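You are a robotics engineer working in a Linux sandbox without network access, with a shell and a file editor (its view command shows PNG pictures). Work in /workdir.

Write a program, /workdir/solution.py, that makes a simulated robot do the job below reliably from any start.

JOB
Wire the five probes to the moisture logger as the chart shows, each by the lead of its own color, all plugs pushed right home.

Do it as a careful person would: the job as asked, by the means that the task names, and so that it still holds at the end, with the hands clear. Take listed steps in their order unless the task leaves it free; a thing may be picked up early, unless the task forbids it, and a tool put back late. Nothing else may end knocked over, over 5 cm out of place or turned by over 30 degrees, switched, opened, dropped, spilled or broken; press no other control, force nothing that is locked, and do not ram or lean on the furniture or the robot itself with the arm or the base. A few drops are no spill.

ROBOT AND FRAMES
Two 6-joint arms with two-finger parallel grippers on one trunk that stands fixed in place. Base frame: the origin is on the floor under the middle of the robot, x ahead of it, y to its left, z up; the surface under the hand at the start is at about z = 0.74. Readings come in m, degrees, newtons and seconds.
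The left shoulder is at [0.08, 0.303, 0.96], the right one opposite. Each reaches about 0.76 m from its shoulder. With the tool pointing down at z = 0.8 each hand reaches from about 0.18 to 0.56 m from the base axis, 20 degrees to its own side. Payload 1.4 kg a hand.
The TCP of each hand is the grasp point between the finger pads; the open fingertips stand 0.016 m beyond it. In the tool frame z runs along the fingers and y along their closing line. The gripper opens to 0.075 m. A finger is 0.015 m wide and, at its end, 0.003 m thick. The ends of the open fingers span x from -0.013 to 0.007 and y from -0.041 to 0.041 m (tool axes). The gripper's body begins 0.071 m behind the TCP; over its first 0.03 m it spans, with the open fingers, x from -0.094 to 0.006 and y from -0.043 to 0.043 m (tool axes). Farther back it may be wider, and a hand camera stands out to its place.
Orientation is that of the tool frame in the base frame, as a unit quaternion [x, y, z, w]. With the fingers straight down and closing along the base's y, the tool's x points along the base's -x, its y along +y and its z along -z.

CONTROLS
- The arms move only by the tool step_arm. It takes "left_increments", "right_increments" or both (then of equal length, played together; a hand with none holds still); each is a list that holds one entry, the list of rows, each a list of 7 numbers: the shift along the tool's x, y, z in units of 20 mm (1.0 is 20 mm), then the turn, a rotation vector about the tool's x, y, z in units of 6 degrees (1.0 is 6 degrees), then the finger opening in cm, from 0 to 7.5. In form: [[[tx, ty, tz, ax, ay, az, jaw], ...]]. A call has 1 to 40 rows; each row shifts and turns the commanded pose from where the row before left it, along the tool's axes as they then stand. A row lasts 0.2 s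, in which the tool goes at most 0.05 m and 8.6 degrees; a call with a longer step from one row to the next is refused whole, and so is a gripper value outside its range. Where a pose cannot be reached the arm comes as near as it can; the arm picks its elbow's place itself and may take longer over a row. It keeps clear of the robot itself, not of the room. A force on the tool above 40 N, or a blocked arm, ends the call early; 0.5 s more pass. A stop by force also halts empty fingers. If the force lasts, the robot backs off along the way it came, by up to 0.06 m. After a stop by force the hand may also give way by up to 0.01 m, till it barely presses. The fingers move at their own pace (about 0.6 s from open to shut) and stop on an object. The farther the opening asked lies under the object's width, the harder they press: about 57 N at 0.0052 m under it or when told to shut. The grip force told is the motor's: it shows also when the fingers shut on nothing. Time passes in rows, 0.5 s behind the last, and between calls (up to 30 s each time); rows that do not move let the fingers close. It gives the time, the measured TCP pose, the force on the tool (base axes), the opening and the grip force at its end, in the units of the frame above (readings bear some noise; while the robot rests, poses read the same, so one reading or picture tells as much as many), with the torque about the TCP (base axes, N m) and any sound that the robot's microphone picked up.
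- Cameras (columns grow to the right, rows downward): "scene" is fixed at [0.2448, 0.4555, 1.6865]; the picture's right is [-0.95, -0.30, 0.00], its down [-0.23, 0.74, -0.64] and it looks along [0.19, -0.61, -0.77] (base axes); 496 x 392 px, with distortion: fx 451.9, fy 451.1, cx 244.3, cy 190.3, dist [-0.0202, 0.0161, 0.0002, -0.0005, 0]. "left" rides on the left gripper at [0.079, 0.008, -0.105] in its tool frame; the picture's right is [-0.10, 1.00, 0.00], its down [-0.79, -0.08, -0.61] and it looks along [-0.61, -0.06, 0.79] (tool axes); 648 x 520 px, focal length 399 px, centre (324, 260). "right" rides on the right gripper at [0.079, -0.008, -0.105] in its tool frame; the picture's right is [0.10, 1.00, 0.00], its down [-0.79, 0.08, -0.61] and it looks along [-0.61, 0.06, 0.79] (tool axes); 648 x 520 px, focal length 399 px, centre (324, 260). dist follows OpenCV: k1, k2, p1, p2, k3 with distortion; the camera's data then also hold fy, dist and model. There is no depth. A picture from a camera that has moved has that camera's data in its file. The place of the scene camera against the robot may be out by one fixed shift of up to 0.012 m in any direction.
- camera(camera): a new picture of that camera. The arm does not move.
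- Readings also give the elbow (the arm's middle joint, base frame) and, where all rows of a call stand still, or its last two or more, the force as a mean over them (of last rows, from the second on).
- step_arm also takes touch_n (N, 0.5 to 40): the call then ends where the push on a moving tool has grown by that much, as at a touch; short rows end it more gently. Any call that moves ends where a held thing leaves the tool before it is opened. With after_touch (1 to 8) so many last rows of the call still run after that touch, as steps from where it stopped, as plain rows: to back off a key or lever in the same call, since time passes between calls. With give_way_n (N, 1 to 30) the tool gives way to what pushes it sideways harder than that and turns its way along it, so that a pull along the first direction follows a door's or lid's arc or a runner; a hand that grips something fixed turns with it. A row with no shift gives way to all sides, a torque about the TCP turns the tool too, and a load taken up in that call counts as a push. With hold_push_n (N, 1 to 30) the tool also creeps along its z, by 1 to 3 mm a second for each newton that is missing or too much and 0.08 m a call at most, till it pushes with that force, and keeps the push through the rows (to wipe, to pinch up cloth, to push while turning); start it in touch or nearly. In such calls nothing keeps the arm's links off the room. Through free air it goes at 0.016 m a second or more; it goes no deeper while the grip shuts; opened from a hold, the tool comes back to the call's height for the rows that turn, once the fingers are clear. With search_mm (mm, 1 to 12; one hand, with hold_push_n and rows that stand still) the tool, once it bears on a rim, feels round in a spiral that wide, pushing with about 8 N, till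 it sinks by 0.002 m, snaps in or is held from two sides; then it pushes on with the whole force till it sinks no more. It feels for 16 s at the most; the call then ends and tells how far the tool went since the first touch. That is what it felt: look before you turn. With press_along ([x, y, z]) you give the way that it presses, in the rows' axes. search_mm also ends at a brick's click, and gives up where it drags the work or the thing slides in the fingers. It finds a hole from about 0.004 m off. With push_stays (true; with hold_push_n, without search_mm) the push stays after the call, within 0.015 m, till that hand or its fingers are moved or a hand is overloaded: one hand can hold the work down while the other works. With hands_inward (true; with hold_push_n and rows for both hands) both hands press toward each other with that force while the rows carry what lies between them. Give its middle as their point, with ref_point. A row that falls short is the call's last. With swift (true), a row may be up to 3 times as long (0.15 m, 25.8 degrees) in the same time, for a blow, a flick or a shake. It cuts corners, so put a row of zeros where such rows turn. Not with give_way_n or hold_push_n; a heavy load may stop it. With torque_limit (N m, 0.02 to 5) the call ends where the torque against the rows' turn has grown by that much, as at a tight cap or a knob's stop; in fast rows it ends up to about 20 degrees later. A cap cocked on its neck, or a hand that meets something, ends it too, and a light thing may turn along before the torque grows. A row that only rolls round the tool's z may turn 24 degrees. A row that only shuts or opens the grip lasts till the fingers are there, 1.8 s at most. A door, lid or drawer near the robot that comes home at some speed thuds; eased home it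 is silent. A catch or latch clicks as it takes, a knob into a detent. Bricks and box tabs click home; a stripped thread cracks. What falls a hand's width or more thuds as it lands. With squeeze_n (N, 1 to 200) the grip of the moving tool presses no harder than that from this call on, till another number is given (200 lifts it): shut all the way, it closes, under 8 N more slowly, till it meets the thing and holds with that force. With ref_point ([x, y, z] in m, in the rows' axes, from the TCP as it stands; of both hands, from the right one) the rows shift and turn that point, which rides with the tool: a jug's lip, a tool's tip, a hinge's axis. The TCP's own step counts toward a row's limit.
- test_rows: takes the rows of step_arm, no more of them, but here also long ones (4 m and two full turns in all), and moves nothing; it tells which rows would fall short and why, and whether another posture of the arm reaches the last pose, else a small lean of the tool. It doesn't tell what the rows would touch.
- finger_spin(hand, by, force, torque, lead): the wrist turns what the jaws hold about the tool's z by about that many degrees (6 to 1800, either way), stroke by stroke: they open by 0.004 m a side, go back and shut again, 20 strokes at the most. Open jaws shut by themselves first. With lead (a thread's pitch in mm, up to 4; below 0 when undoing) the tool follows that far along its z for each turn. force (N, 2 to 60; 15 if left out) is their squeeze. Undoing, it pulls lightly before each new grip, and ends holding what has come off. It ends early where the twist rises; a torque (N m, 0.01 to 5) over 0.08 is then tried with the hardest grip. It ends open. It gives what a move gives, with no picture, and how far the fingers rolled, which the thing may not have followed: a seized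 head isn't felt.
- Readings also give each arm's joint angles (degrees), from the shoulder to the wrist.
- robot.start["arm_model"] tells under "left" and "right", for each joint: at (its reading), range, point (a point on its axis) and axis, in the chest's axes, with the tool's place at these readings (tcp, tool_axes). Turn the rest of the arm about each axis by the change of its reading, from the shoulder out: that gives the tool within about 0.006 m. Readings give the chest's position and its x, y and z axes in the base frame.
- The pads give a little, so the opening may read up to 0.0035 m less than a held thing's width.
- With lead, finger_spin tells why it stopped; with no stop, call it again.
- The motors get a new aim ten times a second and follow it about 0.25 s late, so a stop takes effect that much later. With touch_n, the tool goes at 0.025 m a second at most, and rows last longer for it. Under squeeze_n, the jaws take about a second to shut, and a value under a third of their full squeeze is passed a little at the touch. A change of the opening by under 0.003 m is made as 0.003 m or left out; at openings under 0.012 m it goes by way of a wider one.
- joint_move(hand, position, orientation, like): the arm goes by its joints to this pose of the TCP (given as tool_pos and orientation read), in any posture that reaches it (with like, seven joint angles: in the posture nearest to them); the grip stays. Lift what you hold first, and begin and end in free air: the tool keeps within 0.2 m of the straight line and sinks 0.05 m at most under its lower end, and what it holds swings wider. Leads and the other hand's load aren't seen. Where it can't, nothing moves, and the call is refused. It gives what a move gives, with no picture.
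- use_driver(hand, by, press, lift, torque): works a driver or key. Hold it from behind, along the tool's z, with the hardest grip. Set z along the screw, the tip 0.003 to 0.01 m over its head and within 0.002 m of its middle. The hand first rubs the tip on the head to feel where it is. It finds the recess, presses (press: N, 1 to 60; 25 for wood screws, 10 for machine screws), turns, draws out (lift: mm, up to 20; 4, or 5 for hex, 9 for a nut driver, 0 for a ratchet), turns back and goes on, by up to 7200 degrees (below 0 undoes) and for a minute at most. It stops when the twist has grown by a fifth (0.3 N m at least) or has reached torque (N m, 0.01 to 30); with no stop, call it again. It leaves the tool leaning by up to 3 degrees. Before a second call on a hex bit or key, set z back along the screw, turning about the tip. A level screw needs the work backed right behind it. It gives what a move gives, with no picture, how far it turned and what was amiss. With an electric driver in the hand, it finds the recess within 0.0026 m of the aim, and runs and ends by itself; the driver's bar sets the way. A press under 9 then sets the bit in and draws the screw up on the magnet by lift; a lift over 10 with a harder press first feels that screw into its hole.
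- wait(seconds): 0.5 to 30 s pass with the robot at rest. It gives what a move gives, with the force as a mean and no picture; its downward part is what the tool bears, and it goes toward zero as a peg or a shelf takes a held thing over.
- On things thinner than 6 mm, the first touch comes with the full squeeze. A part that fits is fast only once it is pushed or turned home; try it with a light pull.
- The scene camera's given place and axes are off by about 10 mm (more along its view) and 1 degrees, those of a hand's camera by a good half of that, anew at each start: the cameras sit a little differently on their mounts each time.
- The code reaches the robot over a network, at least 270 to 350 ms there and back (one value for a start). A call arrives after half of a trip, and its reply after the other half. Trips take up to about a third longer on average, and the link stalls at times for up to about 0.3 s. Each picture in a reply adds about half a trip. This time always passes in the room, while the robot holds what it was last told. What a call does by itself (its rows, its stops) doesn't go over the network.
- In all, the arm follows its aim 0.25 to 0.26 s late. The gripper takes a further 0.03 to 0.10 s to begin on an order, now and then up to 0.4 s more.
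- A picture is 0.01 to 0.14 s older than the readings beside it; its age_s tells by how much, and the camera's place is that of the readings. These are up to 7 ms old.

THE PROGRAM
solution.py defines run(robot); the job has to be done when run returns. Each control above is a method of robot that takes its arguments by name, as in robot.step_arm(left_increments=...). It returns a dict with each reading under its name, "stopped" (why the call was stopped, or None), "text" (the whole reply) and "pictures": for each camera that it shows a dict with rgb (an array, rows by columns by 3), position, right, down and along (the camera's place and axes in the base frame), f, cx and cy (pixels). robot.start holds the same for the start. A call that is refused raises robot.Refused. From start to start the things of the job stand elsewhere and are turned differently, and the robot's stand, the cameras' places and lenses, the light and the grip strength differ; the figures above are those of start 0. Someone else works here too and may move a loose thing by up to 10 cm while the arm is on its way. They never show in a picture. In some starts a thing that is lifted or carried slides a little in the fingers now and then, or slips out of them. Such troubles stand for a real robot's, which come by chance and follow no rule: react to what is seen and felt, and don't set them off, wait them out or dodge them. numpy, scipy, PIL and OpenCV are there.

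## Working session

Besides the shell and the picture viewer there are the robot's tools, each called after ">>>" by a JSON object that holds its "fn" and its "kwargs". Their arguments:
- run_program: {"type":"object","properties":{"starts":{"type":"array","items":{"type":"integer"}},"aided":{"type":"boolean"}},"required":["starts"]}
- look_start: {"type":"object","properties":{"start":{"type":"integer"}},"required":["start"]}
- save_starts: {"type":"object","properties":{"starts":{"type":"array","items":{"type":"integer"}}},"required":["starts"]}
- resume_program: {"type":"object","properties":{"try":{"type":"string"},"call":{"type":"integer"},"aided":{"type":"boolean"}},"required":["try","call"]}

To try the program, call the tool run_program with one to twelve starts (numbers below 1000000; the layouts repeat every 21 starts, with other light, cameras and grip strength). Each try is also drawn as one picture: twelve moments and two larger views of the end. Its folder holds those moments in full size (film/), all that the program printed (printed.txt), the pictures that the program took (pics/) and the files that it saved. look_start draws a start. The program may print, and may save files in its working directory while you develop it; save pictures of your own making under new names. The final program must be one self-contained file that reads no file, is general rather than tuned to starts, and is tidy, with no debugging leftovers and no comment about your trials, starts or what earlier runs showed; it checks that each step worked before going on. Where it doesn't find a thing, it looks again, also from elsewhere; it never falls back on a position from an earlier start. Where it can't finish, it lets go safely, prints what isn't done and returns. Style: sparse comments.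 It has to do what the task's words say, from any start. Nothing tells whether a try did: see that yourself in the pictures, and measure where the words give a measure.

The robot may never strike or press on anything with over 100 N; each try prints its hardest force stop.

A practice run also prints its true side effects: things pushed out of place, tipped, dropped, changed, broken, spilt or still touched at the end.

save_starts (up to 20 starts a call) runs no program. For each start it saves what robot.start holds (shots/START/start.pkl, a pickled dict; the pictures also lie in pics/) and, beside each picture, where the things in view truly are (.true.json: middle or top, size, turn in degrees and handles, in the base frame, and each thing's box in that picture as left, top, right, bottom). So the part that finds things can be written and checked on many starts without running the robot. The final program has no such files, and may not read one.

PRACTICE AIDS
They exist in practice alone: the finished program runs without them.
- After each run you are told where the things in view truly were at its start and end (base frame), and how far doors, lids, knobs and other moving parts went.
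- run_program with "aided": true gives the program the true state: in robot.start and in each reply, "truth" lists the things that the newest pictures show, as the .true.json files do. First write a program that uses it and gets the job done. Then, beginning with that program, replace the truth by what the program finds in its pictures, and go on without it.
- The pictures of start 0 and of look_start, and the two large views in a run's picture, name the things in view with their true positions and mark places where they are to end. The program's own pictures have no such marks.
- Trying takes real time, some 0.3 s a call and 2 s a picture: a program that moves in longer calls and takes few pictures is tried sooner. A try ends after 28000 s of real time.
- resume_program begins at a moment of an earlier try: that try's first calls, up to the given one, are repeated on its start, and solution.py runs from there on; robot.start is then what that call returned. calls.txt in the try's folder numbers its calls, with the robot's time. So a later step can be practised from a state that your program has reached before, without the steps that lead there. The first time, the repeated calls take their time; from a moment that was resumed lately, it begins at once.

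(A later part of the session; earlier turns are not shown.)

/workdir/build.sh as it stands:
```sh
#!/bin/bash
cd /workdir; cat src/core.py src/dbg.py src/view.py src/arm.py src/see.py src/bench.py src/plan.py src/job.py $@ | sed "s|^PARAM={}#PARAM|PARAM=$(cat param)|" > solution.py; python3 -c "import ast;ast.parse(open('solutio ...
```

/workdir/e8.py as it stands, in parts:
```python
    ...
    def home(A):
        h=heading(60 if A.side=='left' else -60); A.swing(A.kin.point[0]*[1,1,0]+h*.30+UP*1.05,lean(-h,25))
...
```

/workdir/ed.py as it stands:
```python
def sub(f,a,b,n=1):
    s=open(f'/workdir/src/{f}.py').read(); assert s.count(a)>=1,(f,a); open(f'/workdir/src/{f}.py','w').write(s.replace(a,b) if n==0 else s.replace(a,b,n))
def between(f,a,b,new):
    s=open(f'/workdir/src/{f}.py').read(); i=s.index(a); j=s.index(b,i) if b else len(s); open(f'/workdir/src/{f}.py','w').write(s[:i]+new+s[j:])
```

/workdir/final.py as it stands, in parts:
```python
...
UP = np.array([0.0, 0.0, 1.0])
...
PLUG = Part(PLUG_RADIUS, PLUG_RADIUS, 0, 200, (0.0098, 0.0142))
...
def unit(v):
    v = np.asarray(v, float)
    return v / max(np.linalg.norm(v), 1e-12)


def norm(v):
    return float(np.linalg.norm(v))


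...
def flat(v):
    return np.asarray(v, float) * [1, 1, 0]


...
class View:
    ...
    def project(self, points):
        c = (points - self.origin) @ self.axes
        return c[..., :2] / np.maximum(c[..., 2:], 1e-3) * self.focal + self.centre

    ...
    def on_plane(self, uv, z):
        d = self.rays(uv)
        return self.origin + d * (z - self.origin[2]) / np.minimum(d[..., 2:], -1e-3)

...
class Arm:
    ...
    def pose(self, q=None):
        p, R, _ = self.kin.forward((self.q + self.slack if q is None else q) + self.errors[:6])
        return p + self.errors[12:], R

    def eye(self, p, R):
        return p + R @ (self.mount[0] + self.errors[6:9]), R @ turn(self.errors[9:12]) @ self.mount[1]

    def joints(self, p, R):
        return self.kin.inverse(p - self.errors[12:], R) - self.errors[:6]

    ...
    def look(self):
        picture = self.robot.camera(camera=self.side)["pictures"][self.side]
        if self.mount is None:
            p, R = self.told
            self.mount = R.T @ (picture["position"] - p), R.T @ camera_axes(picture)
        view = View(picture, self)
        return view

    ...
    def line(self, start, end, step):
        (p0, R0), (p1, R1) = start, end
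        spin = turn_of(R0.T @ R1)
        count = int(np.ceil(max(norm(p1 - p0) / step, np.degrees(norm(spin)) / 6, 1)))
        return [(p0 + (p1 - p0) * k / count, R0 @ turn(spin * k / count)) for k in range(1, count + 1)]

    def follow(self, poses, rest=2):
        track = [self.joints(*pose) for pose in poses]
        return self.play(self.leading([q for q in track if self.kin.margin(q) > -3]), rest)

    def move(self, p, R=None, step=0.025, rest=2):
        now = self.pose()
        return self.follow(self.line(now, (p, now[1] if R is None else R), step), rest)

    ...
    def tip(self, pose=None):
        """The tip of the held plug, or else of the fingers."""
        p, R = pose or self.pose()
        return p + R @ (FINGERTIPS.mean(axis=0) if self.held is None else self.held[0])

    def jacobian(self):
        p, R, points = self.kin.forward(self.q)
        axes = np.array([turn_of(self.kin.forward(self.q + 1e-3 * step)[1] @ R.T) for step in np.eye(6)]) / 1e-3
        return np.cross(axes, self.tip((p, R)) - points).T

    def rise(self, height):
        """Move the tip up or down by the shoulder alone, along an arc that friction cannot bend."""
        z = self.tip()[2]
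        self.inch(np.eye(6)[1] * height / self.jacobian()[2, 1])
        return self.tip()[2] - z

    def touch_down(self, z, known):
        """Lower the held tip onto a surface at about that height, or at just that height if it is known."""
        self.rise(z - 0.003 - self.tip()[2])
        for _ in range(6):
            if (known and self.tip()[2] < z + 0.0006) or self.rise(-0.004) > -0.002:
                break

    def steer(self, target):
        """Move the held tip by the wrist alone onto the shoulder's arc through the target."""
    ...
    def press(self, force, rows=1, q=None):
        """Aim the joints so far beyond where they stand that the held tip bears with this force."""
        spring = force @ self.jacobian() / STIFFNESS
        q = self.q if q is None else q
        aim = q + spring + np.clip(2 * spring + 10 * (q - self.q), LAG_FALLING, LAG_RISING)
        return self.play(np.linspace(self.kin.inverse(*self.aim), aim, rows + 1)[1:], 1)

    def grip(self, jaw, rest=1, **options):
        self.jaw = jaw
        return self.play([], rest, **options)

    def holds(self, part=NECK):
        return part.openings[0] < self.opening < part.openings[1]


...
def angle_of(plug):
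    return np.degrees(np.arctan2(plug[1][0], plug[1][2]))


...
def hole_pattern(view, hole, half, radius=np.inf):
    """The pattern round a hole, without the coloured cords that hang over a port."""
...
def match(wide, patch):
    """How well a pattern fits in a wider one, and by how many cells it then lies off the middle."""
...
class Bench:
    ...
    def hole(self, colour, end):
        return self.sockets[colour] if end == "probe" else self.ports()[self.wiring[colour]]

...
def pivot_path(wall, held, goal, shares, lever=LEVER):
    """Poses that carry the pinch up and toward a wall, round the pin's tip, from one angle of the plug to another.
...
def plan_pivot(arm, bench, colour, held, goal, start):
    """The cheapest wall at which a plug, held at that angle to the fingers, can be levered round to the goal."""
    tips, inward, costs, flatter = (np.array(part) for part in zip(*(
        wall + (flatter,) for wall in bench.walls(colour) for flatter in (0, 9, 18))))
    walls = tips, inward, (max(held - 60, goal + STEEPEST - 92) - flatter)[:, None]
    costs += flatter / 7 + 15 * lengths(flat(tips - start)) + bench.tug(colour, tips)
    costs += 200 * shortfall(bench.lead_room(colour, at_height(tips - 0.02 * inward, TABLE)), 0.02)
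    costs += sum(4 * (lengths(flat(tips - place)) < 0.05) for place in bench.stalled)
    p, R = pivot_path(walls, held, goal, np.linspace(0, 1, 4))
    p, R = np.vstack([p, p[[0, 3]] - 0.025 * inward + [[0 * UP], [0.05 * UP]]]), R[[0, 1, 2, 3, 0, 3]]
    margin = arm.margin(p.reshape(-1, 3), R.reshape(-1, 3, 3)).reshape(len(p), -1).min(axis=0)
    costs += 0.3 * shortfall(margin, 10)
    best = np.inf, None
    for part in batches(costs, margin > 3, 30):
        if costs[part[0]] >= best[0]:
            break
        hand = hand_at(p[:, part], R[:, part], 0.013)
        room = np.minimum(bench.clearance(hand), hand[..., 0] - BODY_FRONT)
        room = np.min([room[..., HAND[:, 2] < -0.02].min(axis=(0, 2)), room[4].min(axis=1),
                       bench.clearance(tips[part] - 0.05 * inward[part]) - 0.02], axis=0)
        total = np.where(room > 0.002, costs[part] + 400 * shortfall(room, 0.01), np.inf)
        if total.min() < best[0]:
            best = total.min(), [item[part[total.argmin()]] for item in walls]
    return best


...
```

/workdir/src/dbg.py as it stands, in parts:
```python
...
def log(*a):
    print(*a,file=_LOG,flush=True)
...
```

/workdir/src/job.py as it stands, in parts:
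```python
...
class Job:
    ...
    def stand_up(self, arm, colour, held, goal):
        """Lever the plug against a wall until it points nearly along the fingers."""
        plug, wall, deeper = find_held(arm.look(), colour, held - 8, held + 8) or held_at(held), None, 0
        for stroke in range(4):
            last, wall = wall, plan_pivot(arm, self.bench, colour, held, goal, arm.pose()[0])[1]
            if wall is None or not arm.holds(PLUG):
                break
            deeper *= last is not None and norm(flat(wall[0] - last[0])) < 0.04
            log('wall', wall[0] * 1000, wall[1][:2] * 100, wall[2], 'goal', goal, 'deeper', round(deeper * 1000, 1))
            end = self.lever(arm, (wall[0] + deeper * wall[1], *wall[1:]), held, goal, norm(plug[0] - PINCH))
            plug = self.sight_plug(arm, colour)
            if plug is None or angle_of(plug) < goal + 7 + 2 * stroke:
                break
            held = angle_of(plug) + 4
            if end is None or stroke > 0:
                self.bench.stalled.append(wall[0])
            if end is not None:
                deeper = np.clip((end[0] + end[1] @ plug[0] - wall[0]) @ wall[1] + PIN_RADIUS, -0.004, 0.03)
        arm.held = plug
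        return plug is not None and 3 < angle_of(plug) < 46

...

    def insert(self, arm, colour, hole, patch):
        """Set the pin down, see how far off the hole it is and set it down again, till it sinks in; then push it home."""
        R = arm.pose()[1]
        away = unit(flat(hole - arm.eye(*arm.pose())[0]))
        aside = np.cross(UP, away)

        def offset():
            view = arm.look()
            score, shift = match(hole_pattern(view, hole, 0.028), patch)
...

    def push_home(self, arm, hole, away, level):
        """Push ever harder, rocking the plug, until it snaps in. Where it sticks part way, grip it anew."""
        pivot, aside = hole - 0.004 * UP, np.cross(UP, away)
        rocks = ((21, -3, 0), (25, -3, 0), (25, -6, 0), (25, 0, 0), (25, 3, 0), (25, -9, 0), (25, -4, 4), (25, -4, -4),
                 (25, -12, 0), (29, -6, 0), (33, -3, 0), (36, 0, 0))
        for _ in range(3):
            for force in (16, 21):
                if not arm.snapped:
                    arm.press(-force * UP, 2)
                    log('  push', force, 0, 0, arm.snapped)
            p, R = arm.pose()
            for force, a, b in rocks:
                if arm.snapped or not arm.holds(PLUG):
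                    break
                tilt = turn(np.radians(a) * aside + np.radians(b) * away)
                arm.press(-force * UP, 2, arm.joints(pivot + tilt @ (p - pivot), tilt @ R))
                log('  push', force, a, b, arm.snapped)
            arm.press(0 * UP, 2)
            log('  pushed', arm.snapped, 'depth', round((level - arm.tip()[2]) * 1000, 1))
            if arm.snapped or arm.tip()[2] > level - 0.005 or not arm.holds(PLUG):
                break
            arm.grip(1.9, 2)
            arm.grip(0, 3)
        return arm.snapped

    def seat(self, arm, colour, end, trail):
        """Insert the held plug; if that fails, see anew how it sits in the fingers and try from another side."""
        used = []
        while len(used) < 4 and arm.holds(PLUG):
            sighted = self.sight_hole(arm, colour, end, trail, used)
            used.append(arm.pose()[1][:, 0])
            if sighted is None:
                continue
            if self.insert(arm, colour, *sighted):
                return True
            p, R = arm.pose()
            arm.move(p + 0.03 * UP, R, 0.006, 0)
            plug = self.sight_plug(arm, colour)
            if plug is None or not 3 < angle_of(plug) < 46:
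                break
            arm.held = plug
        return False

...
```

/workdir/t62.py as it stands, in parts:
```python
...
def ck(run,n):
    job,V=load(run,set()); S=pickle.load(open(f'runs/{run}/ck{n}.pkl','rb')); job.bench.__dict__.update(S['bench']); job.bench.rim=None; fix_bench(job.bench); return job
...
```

```bash
cd /workdir; ls old; grep -n -B3 -A3 "squeeze_n=200" old/src_0{3,4}*/job.py 2>/dev/null | grep -v "^--" | cut -c1-170 | head -60; cat > t71.py <<'EOF'
import glob,re,numpy as np
for f in sorted(glob.glob('runs/0[3-5]*/log.txt')):
    if int(f[5:8])<44: continue
    cur=None;held=None;lastlag=None
    for l in open(f):
        m=re.match(r'  held \d+ (\w+) alpha (\S+) \[\s*(\S+)',l)
        if m:
            if cur: print(cur,'->',m[2],m[3]); cur=None
            held=(m[1][0],m[2],m[3])
        m=re.match(r'#\d+ (\w+) t.*lag \[(.*?)\]',l)
        if m: lastlag=np.array(m[2].split(),float); side=m[1][0]
        if l.startswith('wall'):
            w=re.findall(r'-?[\d.]+',l); cur=f"{f[5:8]} {side} {' '.join(held)} wall({w[0][:3]},{w[1][:4]},{w[2][:3]}) d{w[-1]} "
        m=re.match(r'  stage \[\s*(\S+)\s+(\S+)',l)
        if m and cur: cur+=f"|{float(m[1]):.0f}:{float(m[2]):.0f}:{np.hypot(*lastlag[3:5]):.1f}"
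        if cur and 'left the tool' in l: print(cur,'LEFT'); cur=None
EOF
python3 t71.py
```

```text
src_015
src_018
src_019
src_020
src_021
src_022
src_023
src_026
src_034
src_043
src_044
src_051
src_052
src_053
old/src_034/job.py-447-                break
old/src_034/job.py-448-        end = arm.pose()
old/src_034/job.py-449-        arm.move(end[0] - 0.01 * inward, end[1], 0.01, 0)
old/src_034/job.py:450:        arm.grip(0, 2, squeeze_n=200)
old/src_034/job.py-451-        arm.move(end[0] - 0.03 * inward + 0.065 * UP, end[1])
old/src_034/job.py-452-        return end
old/src_034/job.py-453-
old/src_043/job.py-448-                break
old/src_043/job.py-449-        end = arm.pose()
old/src_043/job.py-450-        arm.move(end[0] - 0.01 * inward, end[1], 0.01, 0)
old/src_043/job.py:451:        arm.grip(0, 2, squeeze_n=200)
old/src_043/job.py-452-        arm.move(end[0] - 0.03 * inward + 0.065 * UP, end[1])
old/src_043/job.py-453-        return end
old/src_043/job.py-454-
old/src_044/job.py-448-                break
old/src_044/job.py-449-        end = arm.pose()
old/src_044/job.py-450-        arm.move(end[0] - 0.01 * inward, end[1], 0.01, 0)
old/src_044/job.py:451:        arm.grip(0, 2, squeeze_n=200)
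old/src_044/job.py-452-        arm.move(end[0] - 0.03 * inward + 0.065 * UP, end[1])
old/src_044/job.py-453-        return end
old/src_044/job.py-454-
044 r b 68.5 4.5 wall(422,-342,749) d0 |10:5:3.6|15:-2:3.7 -> 20.0 3.6
044 r b 82.0 -0.3 wall(422,-342,749) d0 |10:3:3.6|13:6:5.4|19:4:5.1|23:-0:5.0 -> 26.0 -1.8
044 r y 70.0 4.8 wall(422,-342,749) d0 |10:3:3.2|13:0:2.9 -> 26.5 3.6
044 r y 72.3 2.7 wall(422,-342,749) d0 |10:5:3.8|15:2:4.3|18:-2:3.9 -> 25.0 0.9
044 r w 87.0 1.2 wall(419,-102,749) d0 |10:6:4.5|16:6:5.4|22:6:4.8|28:-6:4.4 -> 20.0 -3.6
044 r w 69.3 4.8 wall(422,-342,749) d0 |10:2:2.8|12:-0:3.0 -> 22.0 3.6
044 r g 68.5 6.3 wall(422,-342,749) d0 |10:2:2.9|12:2:3.2|14:-4:2.6 -> 17.5 4.5
044 l g 74.7 4.2 wall(491,32.2,749) d0 |10:5:2.9|15:-1:2.7 -> 62.0 3.6
044 l g 62.0 3.6 wall(497,28.8,749) d16.8 |10:3:2.8|13:3:3.2|16:-5:2.1 -> 59.5 3.6
044 l g 59.5 3.6 wall(377,-133,749) d0.0 |10:6:3.0|16:6:4.9|22:6:4.4|28:-6:3.1 -> 18.0 1.3
044 l g 83.0 -3.9 wall(515,56.9,749) d0 |10:2:2.6|12:1:2.9 -> 83.0 -3.9
044 l g 83.0 -3.9 wall(509,60.3,749) d13.0 |10:3:2.9|13:1:3.2 -> 81.5 -3.9
044 l g 81.5 -3.9 wall(509,60.3,749) d26.0 |10:4:2.9|14:1:3.0 -> 80.5 -3.9
044 l g 80.5 -3.9 wall(515,56.9,749) d30.0 |10:-3:2.0|7:4:2.0|11:-2:1.7 -> 80.0 -3.9
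044 l g 84.0 1.5 wall(534,92.5,749) d0 |10:1:2.4|11:4:2.9|15:-3:2.2 -> 84.0 1.5
044 l g 84.0 1.5 wall(534,92.5,749) d20.6 |10:1:2.3|11:4:3.0|15:-2:2.4 -> 83.0 1.5
044 l g 83.0 1.5 wall(540,89.1,749) d30.0 |10:1:1.4|11:2:3.0 -> 81.0 1.8
044 l g 81.0 1.8 wall(540,89.1,749) d30.0 |10:-6:1.4|4:0:1.4 -> 82.5 1.5
044 r r 85.0 0.3 wall(422,-342,749) d0 |10:6:4.4|16:5:5.2|21:-4:4.1 -> 23.0 -1.2
044 r r 86.0 2.1 wall(422,-342,749) d0 |10:6:4.1|16:6:5.6|22:-6:3.9 -> 23.5 0.9
044 r y 69.9 -0.6 wall(369,-105,749) d0 |10:4:3.6|14:3:3.6|16:-4:2.4 -> 20.0 -1.8
044 r y 85.0 2.1 wall(369,-105,749) d0 |10:1:2.9|11:6:4.0|17:1:3.0 -> 36.0 -0.6
044 r y 36.0 -0.6 wall(369,-105,749) d3.0 |10:-1:2.6|9:-0:2.7 -> 24.0 -3.
044 r b 67.5 4.5 wall(379,-345,749) d0 |10:1:2.9|11:1:2.9 -> 24.0 2.4
044 r b 82.0 -0.6 wall(379,-345,749) d0 |10:3:3.2|13:6:4.9|19:-1:4.5 -> 31.5 -5.5
044 r b 31.5 -5.5 wall(379,-345,749) d1.3 |10:-0:2.8|10:0:2.7 -> 27.5 -7.2
044 r r 67.0 3.6 wall(379,-345,749) d0 |10:0:2.6|10:4:3.4|14:-3:2.5 -> 18.0 1.3
044 r r 85.0 1.8 wall(369,-105,749) d0 |10:4:3.3|14:6:5.0|20:1:4.1 -> 44.5 -2.7
044 r r 44.5 -2.7 wall(369,-105,749) d4.9 |10:2:3.5|12:2:3.8|14:1:2.8 -> 31.0 -6.9
044 r r 31.0 -6.9 wall(465,-48.,749) d0.0 |10:-1:0.8|9:-0:2.0 -> 30.0 -7.2
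044 r g 64.4 4.2 wall(379,-345,749) d0 |10:-2:1.8|8:-2:2.4 -> 21.5 2.1
044 l g 67.0 1.8 wall(329,-167,749) d0 |10:-2:1.9|8:3:1.7|11:-2:2.0 -> 1.0 6.
044 l g 69.9 0.9 wall(329,-167,749) d0 |10:4:3.1|14:6:4.3|20:-2:3.6 -> 42.5 -1.5
044 l g 42.5 -1.5 wall(329,-167,749) d8.5 |10:4:1.9|14:2:2.5|15:1:2.9 -> 39.5 -2.1
044 l g 39.5 -2.1 wall(329,-167,749) d14.1 |10:4:1.8|14:2:1.9|16:1:2.2 -> 42.5 -3.8
044 l g 42.5 -3.8 wall(329,-167,749) d19.8 |10:5:1.6|15:5:2.7|19:5:2.7|24:5:2.7|28:4:2.7 LEFT
044 r g 84.3 1.5 wall(390,-103,749) d0 |10:2:3.1|12:4:3.4|16:2:3.2|18:-0:3.7 -> 46.5 -0.
044 r g 46.5 -0. wall(390,-103,749) d4.9 |10:0:2.4|10:-2:3.1 -> 33.0 -1.5
044 r b 69.5 2.1 wall(372,-330,749) d0 |10:-0:2.6|10:2:3.6|12:-2:2.9 -> 21.0 -0.3
044 r b 82.0 3.3 wall(372,-330,749) d0 |10:2:3.1|12:6:5.2|18:-4:4.0 -> 27.0 -3.3
044 r y 69.9 7.5 wall(391,-91.,749) d0 |10:-2:2.5|8:2:3.1|10:0:1.9 -> 27.0 6.5
044 r y 82.0 0.3 wall(372,-330,749) d0 |10:1:3.1|11:4:4.3|15:-2:3.7 -> 22.0 -2.4
044 r g 76.0 3.6 wall(372,-330,749) d0 |10:4:3.4|14:1:4.2 -> 24.0 -0.6
044 l g 67.0 3.6 wall(346,-117,749) d0 |10:5:3.5|15:0:3.5 -> 24.0 0.6
044 r w 84.0 0.6 wall(391,-91.,749) d0 |10:5:4.0|15:4:4.6|19:1:3.4 -> 33.0 -3.
044 r w 33.0 -3. wall(391,-91.,749) d1.4 |10:-2:2.2|8:-2:1.9 -> 20.0 -5.4
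044 r w 69.5 5.7 wall(372,-330,749) d0 |10:1:3.3|11:0:3.4 -> 22.0 2.8
044 r r 75.5 1.5 wall(372,-330,749) d0 |10:-2:3.1|8:1:3.4 -> 28.0 -1.5
044 r r 75.9 5.4 wall(372,-330,749) d0 |10:0:3.0|10:2:3.6|12:-3:2.7 -> 19.0 2.1
049 r g 64.4 2.7 wall(379,-345,749) d0 |10:0:2.7|10:3:3.2|13:-3:2.7 -> 20.5 -0.3
049 l g 67.0 3.9 wall(278,14.7,726) d0  -> 63.5 3.6
049 l g 63.5 3.6 wall(280,-105,726) d0  -> 67.5 3.6
049 l g 67.5 3.6 wall(282,-185,726) d0  -> 63.5 3.6
049 l g 63.5 3.6 wall(329,-167,749) d0 |10:5:2.5|15:-1:2.8 -> 14.0 1.2
050 r b 67.0 2.4 wall(367,-340,749) d0 |10:3:3.4|13:2:4.2|15:-3:3.3 -> 19.0 0.3
050 r b 82.0 -0.6 wall(367,-340,749) d0 |10:2:3.3|12:6:5.2|18:-1:4.7 -> 26.0 -5.4
050 r y 67.0 2.1 wall(367,-340,749) d0 |10:3:3.5|13:5:4.6|17:-5:3.5 -> 17.5 -1.5
050 r y 70.5 4.8 wall(367,-340,749) d0 |10:2:3.1|12:5:4.7|17:-2:3.7 -> 21.0 2.1
050 r g 86.5 4.5 wall(367,-340,749) d0 |10:2:3.1|12:5:4.3|17:-6:3.0 -> 17.0 -1.8
050 l g 71.5 3. wall(323,-160,749) d0 |10:6:2.8|16:-2:2.8 -> 11.0 1.8
050 r r 74.5 0.6 wall(367,-340,749) d0 |10:2:3.2|12:6:4.8|18:-5:3.4 -> 19.0 -4.2
050 r r 67.3 3.3 wall(367,-340,749) d0 |10:4:3.5|14:3:4.4|16:-3:3.8 -> 16.5 1.5
050 r w 84.0 1.8 wall(365,-100,749) d0 |10:6:4.0|16:6:5.4|22:-5:3.7 -> 18.0 -1.5
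050 r w 75.5 6.3 wall(367,-340,749) d0 |10:2:3.4|12:2:3.6|14:-2:3.1 -> 19.0 3.
050 r b 67.0 2.5 wall(375,-358,749) d0 |10:2:3.2|12:1:3.3 -> 26.0 0.7
050 r b 82.0 0.9 wall(375,-358,749) d0 |10:2:3.1|12:6:5.3|18:2:4.8|20:-1:5.0 -> 28.0 -2.1
050 r y 67.3 2.1 wall(368,-118,749) d0 |10:4:3.6|14:5:4.1|18:-6:3.0 -> 20.0 -2.1
050 r y 68.3 2.2 wall(375,-358,749) d0 |10:2:3.0|12:1:3.3 -> 23.0 0.9
050 r r 85.3 -1.2 wall(375,-358,749) d0 |10:5:3.8|15:3:4.3|18:-3:3.5 -> 21.0 -3.3
050 r r 71.5 5.7 wall(375,-358,749) d0 |10:-0:2.8|10:1:3.2 -> 24.0 3.9
050 r g 67.0 4.5 wall(368,-118,749) d0 |10:2:3.2|12:6:4.3|18:-5:2.9 -> 24.5 -0.8
050 l g 68.5 1.8 wall(327,-149,749) d0 |10:6:3.7|16:5:4.8|21:-4:2.9 -> 60.0 1.5
050 l g 60.0 1.5 wall(327,-149,749) d17.9 |10:4:3.1|14:5:4.1|19:-6:2.5 -> 24.5 1.5
050 r w 67.0 3.3 wall(363,-357,749) d0 |10:2:3.4|12:3:4.0|15:-6:3.0 -> 15.7 -0.1
050 r w 79.4 4.8 wall(363,-357,749) d0 |10:-0:2.7|10:2:3.0|12:-2:2.5 -> 21.0 2.4
051 r b 68.0 2.2 wall(445,-330,749) d0 |10:4:3.2|14:2:4.0|16:-2:3.7 -> 21.0 0.3
051 r b 83.0 0.3 wall(445,-330,749) d0 |10:2:3.0|12:6:5.0|18:-4:3.8 -> 29.0 -5.7
051 r y 68.3 1.8 wall(438,-90.,749) d0 |10:2:2.8|12:5:3.9|17:-1:2.8 -> 18.0 0.9
051 r y 82.0 -2.4 wall(445,-330,749) d0 |10:2:3.0|12:6:4.5|18:1:4.0 -> 24.0 -2.7
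051 r w 75.5 2.7 wall(438,-90.,749) d0 |10:4:3.2|14:3:3.9|17:-0:2.8 -> 21.5 1.8
051 r w 74.5 2.7 wall(445,-330,749) d0 |10:2:2.9|12:4:3.9|15:-0:3.4 -> 30.0 0.6
051 r r 69.0 3.5 wall(445,-330,749) d0 |10:2:3.1|12:3:3.8|15:-3:3.2 -> 15.0 1.2
051 r r 68.5 0.9 wall(445,-330,749) d0 |10:2:3.1|12:3:3.7|15:-0:3.5 -> 26.0 -0.6
051 l b 68.0 3.9 wall(380,181.,749) d0 |10:1:2.8|11:1:2.9 -> 25.0 2.1
051 l b 82.0 -0.9 wall(380,181.,749) d0 |10:2:3.3|12:6:4.7|18:2:4.0|19:0:4.7 -> 34.0 -4.2
051 l b 34.0 -4.2 wall(380,181.,749) d2.2 |10:0:2.7|10:1:2.7 -> 27.0 -5.7
051 l y 67.0 1.2 wall(380,181.,749) d0 |10:1:3.0|11:4:3.7|16:-4:2.6 -> 21.0 -2.1
051 l y 69.9 2.1 wall(380,181.,749) d0 |10:1:3.0|11:5:4.0|17:-4:2.8 -> 25.5 -1.8
051 l g 69.8 0.6 wall(365,421.,749) d0 |10:-1:2.4|9:5:3.6|14:-2:2.8 -> 26.0 -3.
051 l g 74.0 1.2 wall(380,181.,749) d0 |10:2:3.5|12:6:4.7|18:2:4.1|20:-2:4.7 -> 28.0 -2.4
051 l w 69.5 3.3 wall(380,181.,749) d0 |10:2:3.4|12:5:4.0|17:-3:3.2 -> 25.0 -0.3
051 l w 69.5 3.9 wall(380,181.,749) d0 |10:-0:2.6|10:2:2.9|12:-2:2.7 -> 25.0 1.8
051 l r 75.5 2.2 wall(380,181.,749) d0 |10:2:3.0|12:1:2.9 -> 27.0 0.3
051 l r 68.5 3.3 wall(380,181.,749) d0 |10:-0:2.8|10:3:3.1|13:-4:2.2 -> 18.0 1.5
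052 r b 70.8 2.2 wall(444,-331,749) d0 |10:5:3.6|15:1:3.9 -> 22.0 0.9
052 r b 85.5 -0.3 wall(444,-331,749) d0 |10:3:3.1|13:6:5.4|19:5:5.2|24:1:5.1 -> 39.0 -5.
052 r b 39.0 -5. wall(444,-331,749) d0.4 |10:2:3.0|12:1:3.1 -> 32.5 -5.7
052 r y 71.9 2.1 wall(439,-91.,749) d0 |10:1:2.9|11:4:3.7|16:-2:2.6 -> 18.3 1.7
052 r y 82.0 -0. wall(444,-331,749) d0 |10:5:3.5|15:6:5.4|21:-1:4.7 -> 27.0 -4.2
052 r g 67.5 4.5 wall(444,-331,749) d0 |10:4:3.4|14:4:4.1|18:-5:3.2 -> 16.0 -0.
052 l g 67.0 2.7 wall(350,-51.,726) d0 |10:4:2.8|14:6:4.8|20:-3:3.7 -> 25.0 1.5
052 r r 76.5 1.8 wall(444,-331,749) d0 |10:4:3.6|14:6:4.6|20:-5:3.4 -> 15.0 -2.4
052 r r 72.0 2.1 wall(437,-332,749) d0 |10:4:3.5|14:3:4.3|18:-2:3.7 -> 21.0 0.3
052 r w 77.5 3. wall(432,-92.,749) d0 |10:6:4.0|16:2:4.4|18:0:3.3 -> 24.0 2.4
052 r w 68.5 0.9 wall(437,-332,749) d0 |10:1:2.8|11:4:3.6|15:-1:3.2 -> 26.5 -0.8
053 r b 68.5 3.9 wall(373,-341,749) d0 |10:2:3.0|12:1:3.0 -> 27.0 2.1
053 r b 74.0 3. wall(373,-341,749) d0 |10:2:3.4|12:6:5.0|18:0:4.4 -> 29.0 0.3
053 r b 29.0 0.3 wall(373,-341,749) d0.8 |10:0:2.9|10:0:3.1 -> 24.0 -0.3
053 r y 68.3 1.5 wall(373,-341,749) d0 |10:5:3.7|15:2:4.1|17:-5:3.5 -> 18.0 -0.6
053 r y 82.0 0.3 wall(374,-343,749) d0 |10:3:3.2|13:6:4.9|19:-3:4.1 -> 27.0 -3.3
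053 r g 74.2 -1.2 wall(374,-343,749) d0 |10:4:3.5|14:6:5.4|20:-5:3.8 -> 20.0 -4.2
053 l g 67.0 5.1 wall(331,-163,749) d0 |10:6:4.1|16:1:3.8 -> 19.0 7.2
053 r r 74.2 3.3 wall(374,-343,749) d0 |10:3:3.0|13:6:4.6|19:-4:3.7 -> 20.0 2.1
053 r r 86.0 3. wall(374,-343,749) d0 |10:6:4.0|16:4:5.2|20:-3:4.2 -> 24.0 2.1
053 r w 75.5 3.9 wall(374,-103,749) d0 |10:6:4.3|16:4:4.3|20:-2:3.5 -> 17.0 2.7
053 r w 71.3 -0.6 wall(374,-343,749) d0 |10:4:3.5|14:6:4.9|20:-6:3.5 -> 22.0 -4.5
054 r b 67.0 5.1 wall(371,-337,749) d0 |10:0:2.8|10:2:3.1|12:-2:3.0 -> 22.0 3.3
054 r b 74.0 3. wall(371,-337,749) d0 |10:2:3.5|12:6:5.4|18:-1:4.3 -> 29.0 -1.2
054 r b 29.0 -1.2 wall(371,-337,749) d1.7 |10:-0:2.1|10:-1:2.8 -> 24.0 -2.7
054 r y 76.0 2.7 wall(369,-97.,749) d0 |10:6:3.8|16:1:4.2 -> 27.0 2.7
054 r y 85.0 -2.7 wall(371,-337,749) d0 |10:4:4.0|14:6:6.3|20:5:5.9 LEFT
054 r y 67.3 0.3 wall(371,-337,749) d0 |10:2:3.5|12:6:5.0|18:-1:4.6 -> 47.6 -1.
054 r y 47.6 -1. wall(371,-337,749) d9.4 |10:3:3.5|13:2:3.9|15:0:3.8 -> 33.0 -3.3
054 r y 33.0 -3.3 wall(369,-97.,749) d0.0  LEFT
054 r y 67.7 1.6 wall(369,-88.,749) d0 |10:5:4.0|15:6:5.4|21:6:4.5 LEFT
054 r y 67.0 4.2 wall(369,-88.,749) d0 |10:3:3.3|13:6:4.5|19:3:3.6|22:2:3.5|24:-0:4.1 -> 44.0 2.7
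054 r y 44.0 2.7 wall(369,-88.,749) d8.6 |10:0:2.3 LEFT
054 r g 67.0 3.9 wall(369,-88.,749) d0 |10:0:3.4|10:4:4.2|15:5:3.3|19:-4:2.8 -> 30.0 2.7
054 r g 30.0 2.7 wall(369,-88.,749) d6.6 |10:-4:2.1|6:-1:1.4 -> 16.0 2.5
054 l g 68.5 0.3 wall(327,-178,749) d0 |10:6:3.5|16:6:4.7|22:6:4.3|28:6:4.3|34:6:4.3 -> 55.0 -0.6
054 l g 55.0 -0.6 wall(327,-178,749) d4.6 |10:6:2.6|16:6:2.6|22:6:2.6|28:6:2.6|34:6:3.1 -> 55.0 -0.9
054 l g 55.0 -0.9 wall(327,-178,749) d5.2 |10:4:1.9|14:6:1.9|20:6:1.9|26:6:2.1|32:6:2.1 -> 46.5 -1.2
054 l g 46.5 -1.2 wall(327,-118,749) d0.0 |10:-3:1.0|7:-0:2.0 -> 47.5 -1.2
054 l g 67.3 4.5 wall(409,-96.,749) d0 |10:2:2.5|12:6:3.4|18:-3:3.0 -> 22.0 2.7
054 r r 85.0 -0.9 wall(370,-334,749) d0 |10:0:3.0|10:5:4.3|16:-3:3.3 -> 20.0 -3.
054 r r 67.5 3.3 wall(370,-334,749) d0 |10:-2:3.2|8:2:3.7|10:1:3.1 -> 29.0 1.9
054 r r 29.0 1.9 wall(370,-334,749) d1.4 |10:-4:1.9|6:-2:1.9 -> 16.0 0.9
054 r w 70.5 4.8 wall(370,-334,749) d0 |10:1:3.2|11:4:4.0|14:-2:3.4 -> 25.0 2.7
054 r w 84.5 -1.2 wall(370,-334,749) d0 |10:3:3.7|13:6:5.5|19:0:5.0 -> 43.0 -3.3
054 r w 43.0 -3.3 wall(370,-334,749) d5.6 |10:0:2.9|10:-0:2.9 -> 26.5 -5.
054 r y 67.5 6.9 wall(381,-94.,749) d0 |10:6:4.0 LEFT
054 r y 67.0 3.3 wall(383,-88.,749) d0 |10:4:3.3|14:6:4.8|20:6:4.5|26:0:4.5 -> 49.5 2.1
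054 r y 49.5 2.1 wall(383,-88.,749) d9.8 |10:2:2.9|12:2:3.2|13:1:2.4 -> 31.3 -0.7
054 r y 31.3 -0.7 wall(462,-50.,749) d0.0 |10:0:0.9|10:1:2.2 -> 29.5 -0.6
```

```bash
cd /workdir; python3 - <<'EOF'
from ed import *
sub('job','''        end = arm.pose()
        arm.move(end[0] - 0.01 * inward, end[1], 0.01, 0)
        arm.grip(0, 2, squeeze_n=200)
        arm.move(end[0] - 0.03 * inward + 0.065 * UP, end[1])
        return end
''','''        # The bent cord would turn a loosely held plug back, so the grip tightens before the hand leaves the wall.
        arm.grip(0, 2, squeeze_n=200)
        p, R = end = arm.pose()
        back = p - 0.012 * inward, R
        arm.follow([back, back] + arm.line(back, (p - 0.03 * inward + 0.065 * UP, R), 0.025))
        return end
''')
sub('job','angle_of(plug) < goal + 7 + 2 * stroke','angle_of(plug) < goal + 8 + 3 * stroke')
sub('plan','''    margin = arm.margin(p.reshape(-1, 3), R.reshape(-1, 3, 3)).reshape(len(p), -1).min(axis=0)
''','''    margin = arm.margin(p.reshape(-1, 3), R.reshape(-1, 3, 3)).reshape(len(p), -1).min(axis=0)
    margin = np.minimum(margin, arm.margin(p[3] + 0.016 * inward, R[3]) + 6)
''')
between('job','    def insert(self','    def push_home(','''    def insert(self, arm, hole, patch):
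        """Set the pin down, see how far off the hole it is and set it down again, till it sinks in; then push it home."""
        R = arm.pose()[1]
        away = unit(flat(hole - arm.eye(*arm.pose())[0]))
        aside = np.cross(UP, away)
        # Where a pin that seems to be on the hole does not sink, its tip is taken to lie a little elsewhere.
        errors = [k * side / 1000 for side in (away, aside) for k in (0, 1.7, -1.7)]
        del errors[3]

        def offset():
            view = arm.look()
            shift = match(hole_pattern(view, hole, 0.028), patch)[1]
            miss = view.on_plane(view.project(arm.tip()), hole[2]) - hole - 0.0003 * np.r_[shift, 0] + errors[0]
            log('  offset', view.n, np.array([miss @ away, miss @ aside]) * 1000, 'shift', shift * 0.3, 'tip', (arm.tip() - hole) * 1000, len(errors))
            return miss

        arc, target = arm.jacobian()[:, 1], hole + 0.003 * away + 0.002 * aside
        arm.move(target + 0.01 * arc / arc[2] - R @ arm.held[0], R, 0.008)
        arm.snapped, level = False, None
        for _ in range(7):
            if not (errors and arm.holds(PLUG)):
                break
            if level:
                arm.steer(target)
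            arm.touch_down(level or hole[2], bool(level))
            miss, z = offset(), arm.tip()[2]
            level = z if level is None or abs(z - level - 0.001) < 0.003 or z > level else level
            if abs(miss @ aside) < 0.0025 and miss @ away < 0.0025:
                if 0.0006 < norm(miss) < 0.0025:
                    arm.press(-4 * UP - 2 * unit(miss))
                arm.press(-12 * UP, 3)
                log('  pressed', round((arm.tip()[2] - level) * 1000, 1))
                if arm.snapped or (arm.tip()[2] < level - 0.0035 and offset() @ away < -0.003):
                    return self.push_home(arm, hole, away, level)
                arm.press(-UP, 2)
                miss = offset()
                if arm.tip()[2] < level - 0.0015 and miss @ away < -0.0025:
                    return self.push_home(arm, hole, away, level)
                if norm(miss) < 0.0012:
                    miss = miss - errors.pop(0) + sum(errors[:1])
            target = arm.tip() - miss
            arm.rise(level + 0.005 - arm.tip()[2] + 0.01 * (miss @ away < -0.006))
        return False

''')
sub('job','''        errors = [k * side / 1000 for side in (away, aside) for k in (0, 1.7, -1.7)]
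        del errors[3]
''','''        errors = [0.0017 * side for side in (0 * away, away, -away, aside, -aside)]
''')
sub('job','self.insert(arm, colour, *sighted)','self.insert(arm, *sighted)')
EOF
grep -n "def insert" -A50 src/job.py | head -60; cat t62.py | head -30
```

```text
500:    def insert(self, arm, hole, patch):
501-        """Set the pin down, see how far off the hole it is and set it down again, till it sinks in; then push it home."""
502-        R = arm.pose()[1]
503-        away = unit(flat(hole - arm.eye(*arm.pose())[0]))
504-        aside = np.cross(UP, away)
505-        # Where a pin that seems to be on the hole does not sink, its tip is taken to lie a little elsewhere.
506-        errors = [0.0017 * side for side in (0 * away, away, -away, aside, -aside)]
507-
508-        def offset():
509-            view = arm.look()
510-            shift = match(hole_pattern(view, hole, 0.028), patch)[1]
511-            miss = view.on_plane(view.project(arm.tip()), hole[2]) - hole - 0.0003 * np.r_[shift, 0] + errors[0]
512-            log('  offset', view.n, np.array([miss @ away, miss @ aside]) * 1000, 'shift', shift * 0.3, 'tip', (arm.tip() - hole) * 1000, len(errors))
513-            return miss
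514-
515-        arc, target = arm.jacobian()[:, 1], hole + 0.003 * away + 0.002 * aside
516-        arm.move(target + 0.01 * arc / arc[2] - R @ arm.held[0], R, 0.008)
517-        arm.snapped, level = False, None
518-        for _ in range(7):
519-            if not (errors and arm.holds(PLUG)):
520-                break
521-            if level:
522-                arm.steer(target)
523-            arm.touch_down(level or hole[2], bool(level))
524-            miss, z = offset(), arm.tip()[2]
525-            level = z if level is None or abs(z - level - 0.001) < 0.003 or z > level else level
526-            if abs(miss @ aside) < 0.0025 and miss @ away < 0.0025:
527-                if 0.0006 < norm(miss) < 0.0025:
528-                    arm.press(-4 * UP - 2 * unit(miss))
529-                arm.press(-12 * UP, 3)
530-                log('  pressed', round((arm.tip()[2] - level) * 1000, 1))
531-                if arm.snapped or (arm.tip()[2] < level - 0.0035 and offset() @ away < -0.003):
532-                    return self.push_home(arm, hole, away, level)
533-                arm.press(-UP, 2)
534-                miss = offset()
535-                if arm.tip()[2] < level - 0.0015 and miss @ away < -0.0025:
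536-                    return self.push_home(arm, hole, away, level)
537-                if norm(miss) < 0.0012:
538-                    miss = miss - errors.pop(0) + sum(errors[:1])
539-            target = arm.tip() - miss
540-            arm.rise(level + 0.005 - arm.tip()[2] + 0.01 * (miss @ away < -0.006))
541-        return False
542-
543-    def push_home(self, arm, hole, away, level):
544-        """Push ever harder, rocking the plug, until it snaps in. Where it sticks part way, grip it anew."""
545-        pivot, aside = hole - 0.004 * UP, np.cross(UP, away)
546-        rocks = ((21, -3, 0), (25, -3, 0), (25, -6, 0), (25, 0, 0), (25, 3, 0), (25, -9, 0), (25, -4, 4), (25, -4, -4),
547-                 (25, -12, 0), (29, -6, 0), (33, -3, 0), (36, 0, 0))
548-        for _ in range(3):
549-            for force in (16, 21):
550-                if not arm.snapped:
from dev import *
import dev
dev.log=lambda *a:None
def ck(run,n):
    job,V=load(run,set()); S=pickle.load(open(f'runs/{run}/ck{n}.pkl','rb')); job.bench.__dict__.update(S['bench']); job.bench.rim=None; fix_bench(job.bench); return job
if __name__=='__main__':
  for run in sys.argv[1:]:
    ns=sorted(int(os.path.basename(f)[2:-4]) for f in glob.glob(f'runs/{run}/ck*.pkl'))
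    for n in ns:
        S=pickle.load(open(f'runs/{run}/ck{n}.pkl','rb'))['bench']
        if ('green','port') in S['seated'] and ('green','probe') not in S['seated']: break
    else: print(run,'none'); continue
    job=ck(run,n); b=job.bench; print('==',run,n,(b.logger*1000).round(),(b.rim*1000).round(),b.sockets['green']*1000)
    t=time.time()
    for arm,(c,goal) in job.seat_costs('green','probe').items():
        if c<50:
            cost,w=plan_pivot(arm,b,'green',75,goal,b.sockets['green']); print(arm.side,round(c,1),goal,round(cost,1),w and (w[0]*1000,w[1][:2]*100,w[2]))
    print(round(time.time()-t,2))
```

```bash
cd /workdir; python3 t62.py 054_start118 053_start116 052_start140 051_start120 050_start119 050_start114 044_start113 044_start109 044_start111 044_start112 2>&1 | cut -c1-200; ls runs | tail -22
```

```text
== 054_start118 617 [  375.  -208. -1566.] [-14. 281.] [515.7  62.8 810. ]
left 0.5 22 10.8 (array([ 327.9, -178.6,  749. ]), array([100. ,   0.5]), array([-3]))
right 14.2 34 3.2 (array([369.9, -88.4, 749. ]), array([   0.5, -100. ]), array([15]))
0.13
== 053_start116 399 [  378.  -223. -1569.] [ -4. 286.] [506.   66.6 810. ]
left 0.5 22 11.8 (array([ 331.6, -163. ,  749. ]), array([100. ,   0.2]), array([6]))
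right 12.1 31 3.2 (array([ 374., -103.,  749.]), array([   0.2, -100. ]), array([15]))
0.12
== 052_start140 445 [  446.  -212. -1551.] [-23. 349.] [546.6 115.4 810. ]
left 0.4 22 10.5 (array([350. , -51.6, 726. ]), array([96. , 28.1]), array([15]))
0.08
== 051_start120 380 [  377.   302. -1507.] [-20. 281.] [481.6 616.5 810. ]
left 0.7 22 3.4 (array([365.2, 421.1, 749. ]), array([  6.4, -99.8]), array([15]))
0.1
050_start119 none
== 050_start114 432 [  376.  -239. -1545.] [ 16. 285.] [510.6  61.3 810. ]
left 0.5 22 13.5 (array([ 327.2, -149.8,  749. ]), array([100. ,   2.5]), array([6]))
right 10.5 31 3.4 (array([ 368.9, -118.7,  749. ]), array([   2.5, -100. ]), array([15]))
0.14
== 044_start113 350 [  386.  -211. -1651.] [-16. 288.] [527. 100. 810.]
left 0.5 22 11.0 (array([409.7, -92.9, 749. ]), array([-33.6, -94.2]), array([-3]))
right 25.0 40 3.5 (array([391.4, -91.4, 749. ]), array([ -8.1, -99.7]), array([15]))
0.14
044_start109 none
== 044_start111 492 [  425.  -222. -1557.] [  7. 335.] [544.3  82.6 810. ]
left 2.5 22 10.7 (array([ 334.5, -102.4,  726. ]), array([96.8, 25.2]), array([15]))
right 24.6 40 3.3 (array([ 419.3, -102.4,  749. ]), array([   1.3, -100. ]), array([15]))
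0.14
== 044_start112 704 [  379.  -225. -1527.] [-19. 279.] [515.8  60.6 810. ]
left 0.5 22 11.8 (array([ 329.6, -167.2,  749. ]), array([99.9,  4.3]), array([-3]))
right 14.6 34 3.3 (array([ 369.5, -105.5,  749. ]), array([  4.3, -99.9]), array([15]))
0.14
037_start47
038_start47
039_start47
040_start47
041_start47
042_start47
043_start47
044_start111
044_start112
044_start113
045_start112
046_start112
047_start112
048_start112
049_start112
050_start109
050_start114
051_start119
051_start120
052_start140
053_start116
054_start118
```

```bash
cd /workdir; cat > t72.py <<'EOF'
from t62 import *
job=ck('054_start118',617); arm=job.arms[0]
print(np.degrees(arm.kin.range))
wall=(np.array([0.3279,-0.1786,0.749]),unit([1,0.005,0]),-3.)
p,R=pivot_path(wall,68.5,22,np.linspace(0,1,4))
for k in range(4):
    for d in (0,0.008,0.016,0.024):
        q=arm.joints(p[k]+d*wall[1],R[k]); print(k,d,(p[k]+d*wall[1])*1000,np.degrees(q),arm.kin.margin(q).round(1))
print(plan_pivot(arm,job.bench,'green',68.5,22,np.array([0.38,0.11,0.81])))
EOF
python3 t72.py
```

```text
[[-148.   173. ]
 [ -88.   118. ]
 [  33.8  165.3]
 [ -88.    88. ]
 [  13.5  166.5]
 [-118.   118. ]]
0 0 [ 296.5 -178.8  769. ] [  68.5   68.3   45.4   64.    91.2 -110.1] 7.9
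0 0.008 [ 304.5 -178.7  769. ] [  67.7   69.5   43.1   65.1   91.1 -110.9] 7.1
0 0.016 [ 312.5 -178.7  769. ] [  66.9   70.7   40.6   66.3   91.1 -111.8] 6.2
0 0.024 [ 320.5 -178.6  769. ] [  66.1   72.2   37.7   67.7   91.1 -112.6] 3.9
1 0 [ 303.6 -178.7  783.5] [  67.8   68.3   42.3   67.1   91.2 -110.8] 7.2
1 0.008 [ 311.6 -178.7  783.5] [  67.    69.6   39.7   68.4   91.2 -111.6] 5.9
1 0.016 [ 319.6 -178.6  783.5] [  66.2   71.    36.7   69.8   91.2 -112.4] 2.9
1 0.024 [ 327.6 -178.6  783.5] [  65.4   72.8   33.2   71.5   91.2 -113.2] -0.6
2 0 [ 310.4 -178.7  790.7] [  67.2   68.7   39.7   69.    91.5 -111.4] 5.9
2 0.008 [ 318.4 -178.6  790.7] [  66.4   70.2   36.8   70.4   91.5 -112.2] 3.0
2 0.016 [ 326.4 -178.6  790.7] [  65.6   71.9   33.4   72.1   91.5 -113. ] -0.4
2 0.024 [ 334.4 -178.6  790.7] [  64.8   74.    29.2   74.2   91.5 -113.8] -4.6
3 0 [ 313.  -178.7  793.7] [  67.1   68.6   39.4   69.3   92.1 -111.5] 5.5
3 0.008 [ 321.  -178.6  793.7] [  66.3   70.1   36.4   70.7   92.  -112.4] 2.6
3 0.016 [ 329.  -178.6  793.7] [  65.5   71.9   32.9   72.4   92.  -113.2] -0.9
3 0.024 [ 337.  -178.6  793.7] [  64.7   74.1   28.5   74.5   92.  -114. ] -5.3
(np.float64(9.716833960534654), [array([ 0.3, -0.2,  0.7]), array([1., 0., 0.]), array([-0.5])])
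```

```bash
cd /workdir; python3 - <<'EOF'
from ed import *
sub('plan','p[3] + 0.016 * inward, R[3]) + 6','p[3] + 0.024 * inward, R[3]) + 6')
EOF
python3 t62.py 054_start118 053_start116 052_start140 050_start114 044_start113 044_start111 044_start112 2>&1 | cut -c1-200 | grep -v right; python3 strip.py
```

```text
== 054_start118 617 [  375.  -208. -1566.] [-14. 281.] [515.7  62.8 810. ]
left 0.5 22 11.8 (array([ 327.7, -148.6,  749. ]), array([100. ,   0.5]), array([6]))
0.13
== 053_start116 399 [  378.  -223. -1569.] [ -4. 286.] [506.   66.6 810. ]
left 0.5 22 11.8 (array([ 331.6, -163. ,  749. ]), array([100. ,   0.2]), array([6]))
0.13
== 052_start140 445 [  446.  -212. -1551.] [-23. 349.] [546.6 115.4 810. ]
left 0.4 22 10.5 (array([350. , -51.6, 726. ]), array([96. , 28.1]), array([15]))
0.08
== 050_start114 432 [  376.  -239. -1545.] [ 16. 285.] [510.6  61.3 810. ]
left 0.5 22 13.5 (array([ 327.2, -149.8,  749. ]), array([100. ,   2.5]), array([6]))
0.14
== 044_start113 350 [  386.  -211. -1651.] [-16. 288.] [527. 100. 810.]
left 0.5 22 11.0 (array([409.7, -92.9, 749. ]), array([-33.6, -94.2]), array([-3]))
0.13
== 044_start111 492 [  425.  -222. -1557.] [  7. 335.] [544.3  82.6 810. ]
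left 2.5 22 10.7 (array([ 334.5, -102.4,  726. ]), array([96.8, 25.2]), array([15]))
0.13
== 044_start112 704 [  379.  -225. -1527.] [-19. 279.] [515.8  60.6 810. ]
left 0.5 22 11.8 (array([ 329.6, -167.2,  749. ]), array([99.9,  4.3]), array([-3]))
0.14
2173 lines
unused in survey {'plugs'}
longest line 142
```

```bash
cd /workdir; echo "{'limit':1500}" > param; ./build.sh; cp -r src old/src_055
```

```text
(no output)
```

>>> {"fn": "run_program", "kwargs": {"starts": [121]}}

```text
start 121: the program ran to its end; ended at 1703 s after 695 calls; force stops 0; side effects: none; picture: runs/055_start121/film.png
truly, at the start (base frame, m): blue probe lead middle [0.397, -0.576, 0.743]; blue probe plug middle [0.357, -0.466, 0.746], turned 32.0 degrees; blue probe plug middle [0.4, -0.444, 0.746], turned 36.0 degrees; green probe lead middle [0.61, -0.34, 0.743]; green probe plug middle [0.587, -0.214, 0.746], turned 152.0 degrees; green probe plug middle [0.635, -0.215, 0.746], turned 169.0 degrees; yellow probe lead middle [0.383, -0.029, 0.743]; yellow probe plug middle [0.32, 0.058, 0.746], turned 17.0 degrees; yellow probe plug middle [0.367, 0.051, 0.747], turned -143.0 degrees; white probe lead middle [0.579, 0.152, 0.743]; white probe plug middle [0.488, 0.246, 0.746], turned -179.0 degrees; white probe plug middle [0.535, 0.255, 0.746], turned 178.0 degrees; red probe lead middle [0.613, -0.514, 0.743]; red probe plug middle [0.614, -0.387, 0.747], turned -120.0 degrees; red probe plug middle [0.661, -0.396, 0.746], turned 154.0 degrees; moisture logger middle [0.379, -0.223, 0.762], turned -94.0 degrees
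truly, at the end (base frame, m): blue probe lead middle [0.499, -0.149, 0.828]; blue probe plug middle [0.39, -0.14, 0.797], turned -41.0 degrees; blue probe plug middle [0.519, -0.094, 0.822], turned -91.0 degrees; green probe lead middle [0.434, -0.021, 0.824]; green probe plug middle [0.508, 0.09, 0.822], turned 54.0 degrees; green probe plug middle [0.387, -0.185, 0.797], turned 58.0 degrees; yellow probe lead middle [0.49, -0.274, 0.833]; yellow probe plug middle [0.514, -0.382, 0.822], turned 50.0 degrees; yellow probe plug middle [0.383, -0.23, 0.797], turned 51.0 degrees; white probe lead middle [0.435, -0.426, 0.829]; white probe plug middle [0.379, -0.275, 0.797], turned -147.0 degrees; white probe plug middle [0.463, -0.537, 0.822], turned 123.0 degrees; red probe lead middle [0.446, -0.237, 0.834]; red probe plug middle [0.509, -0.244, 0.822], turned -60.0 degrees; red probe plug middle [0.376, -0.32, 0.797], turned 27.0 degrees; long walnut block middle [0.352, 0.645, 0.749], turned -91.0 degrees
```

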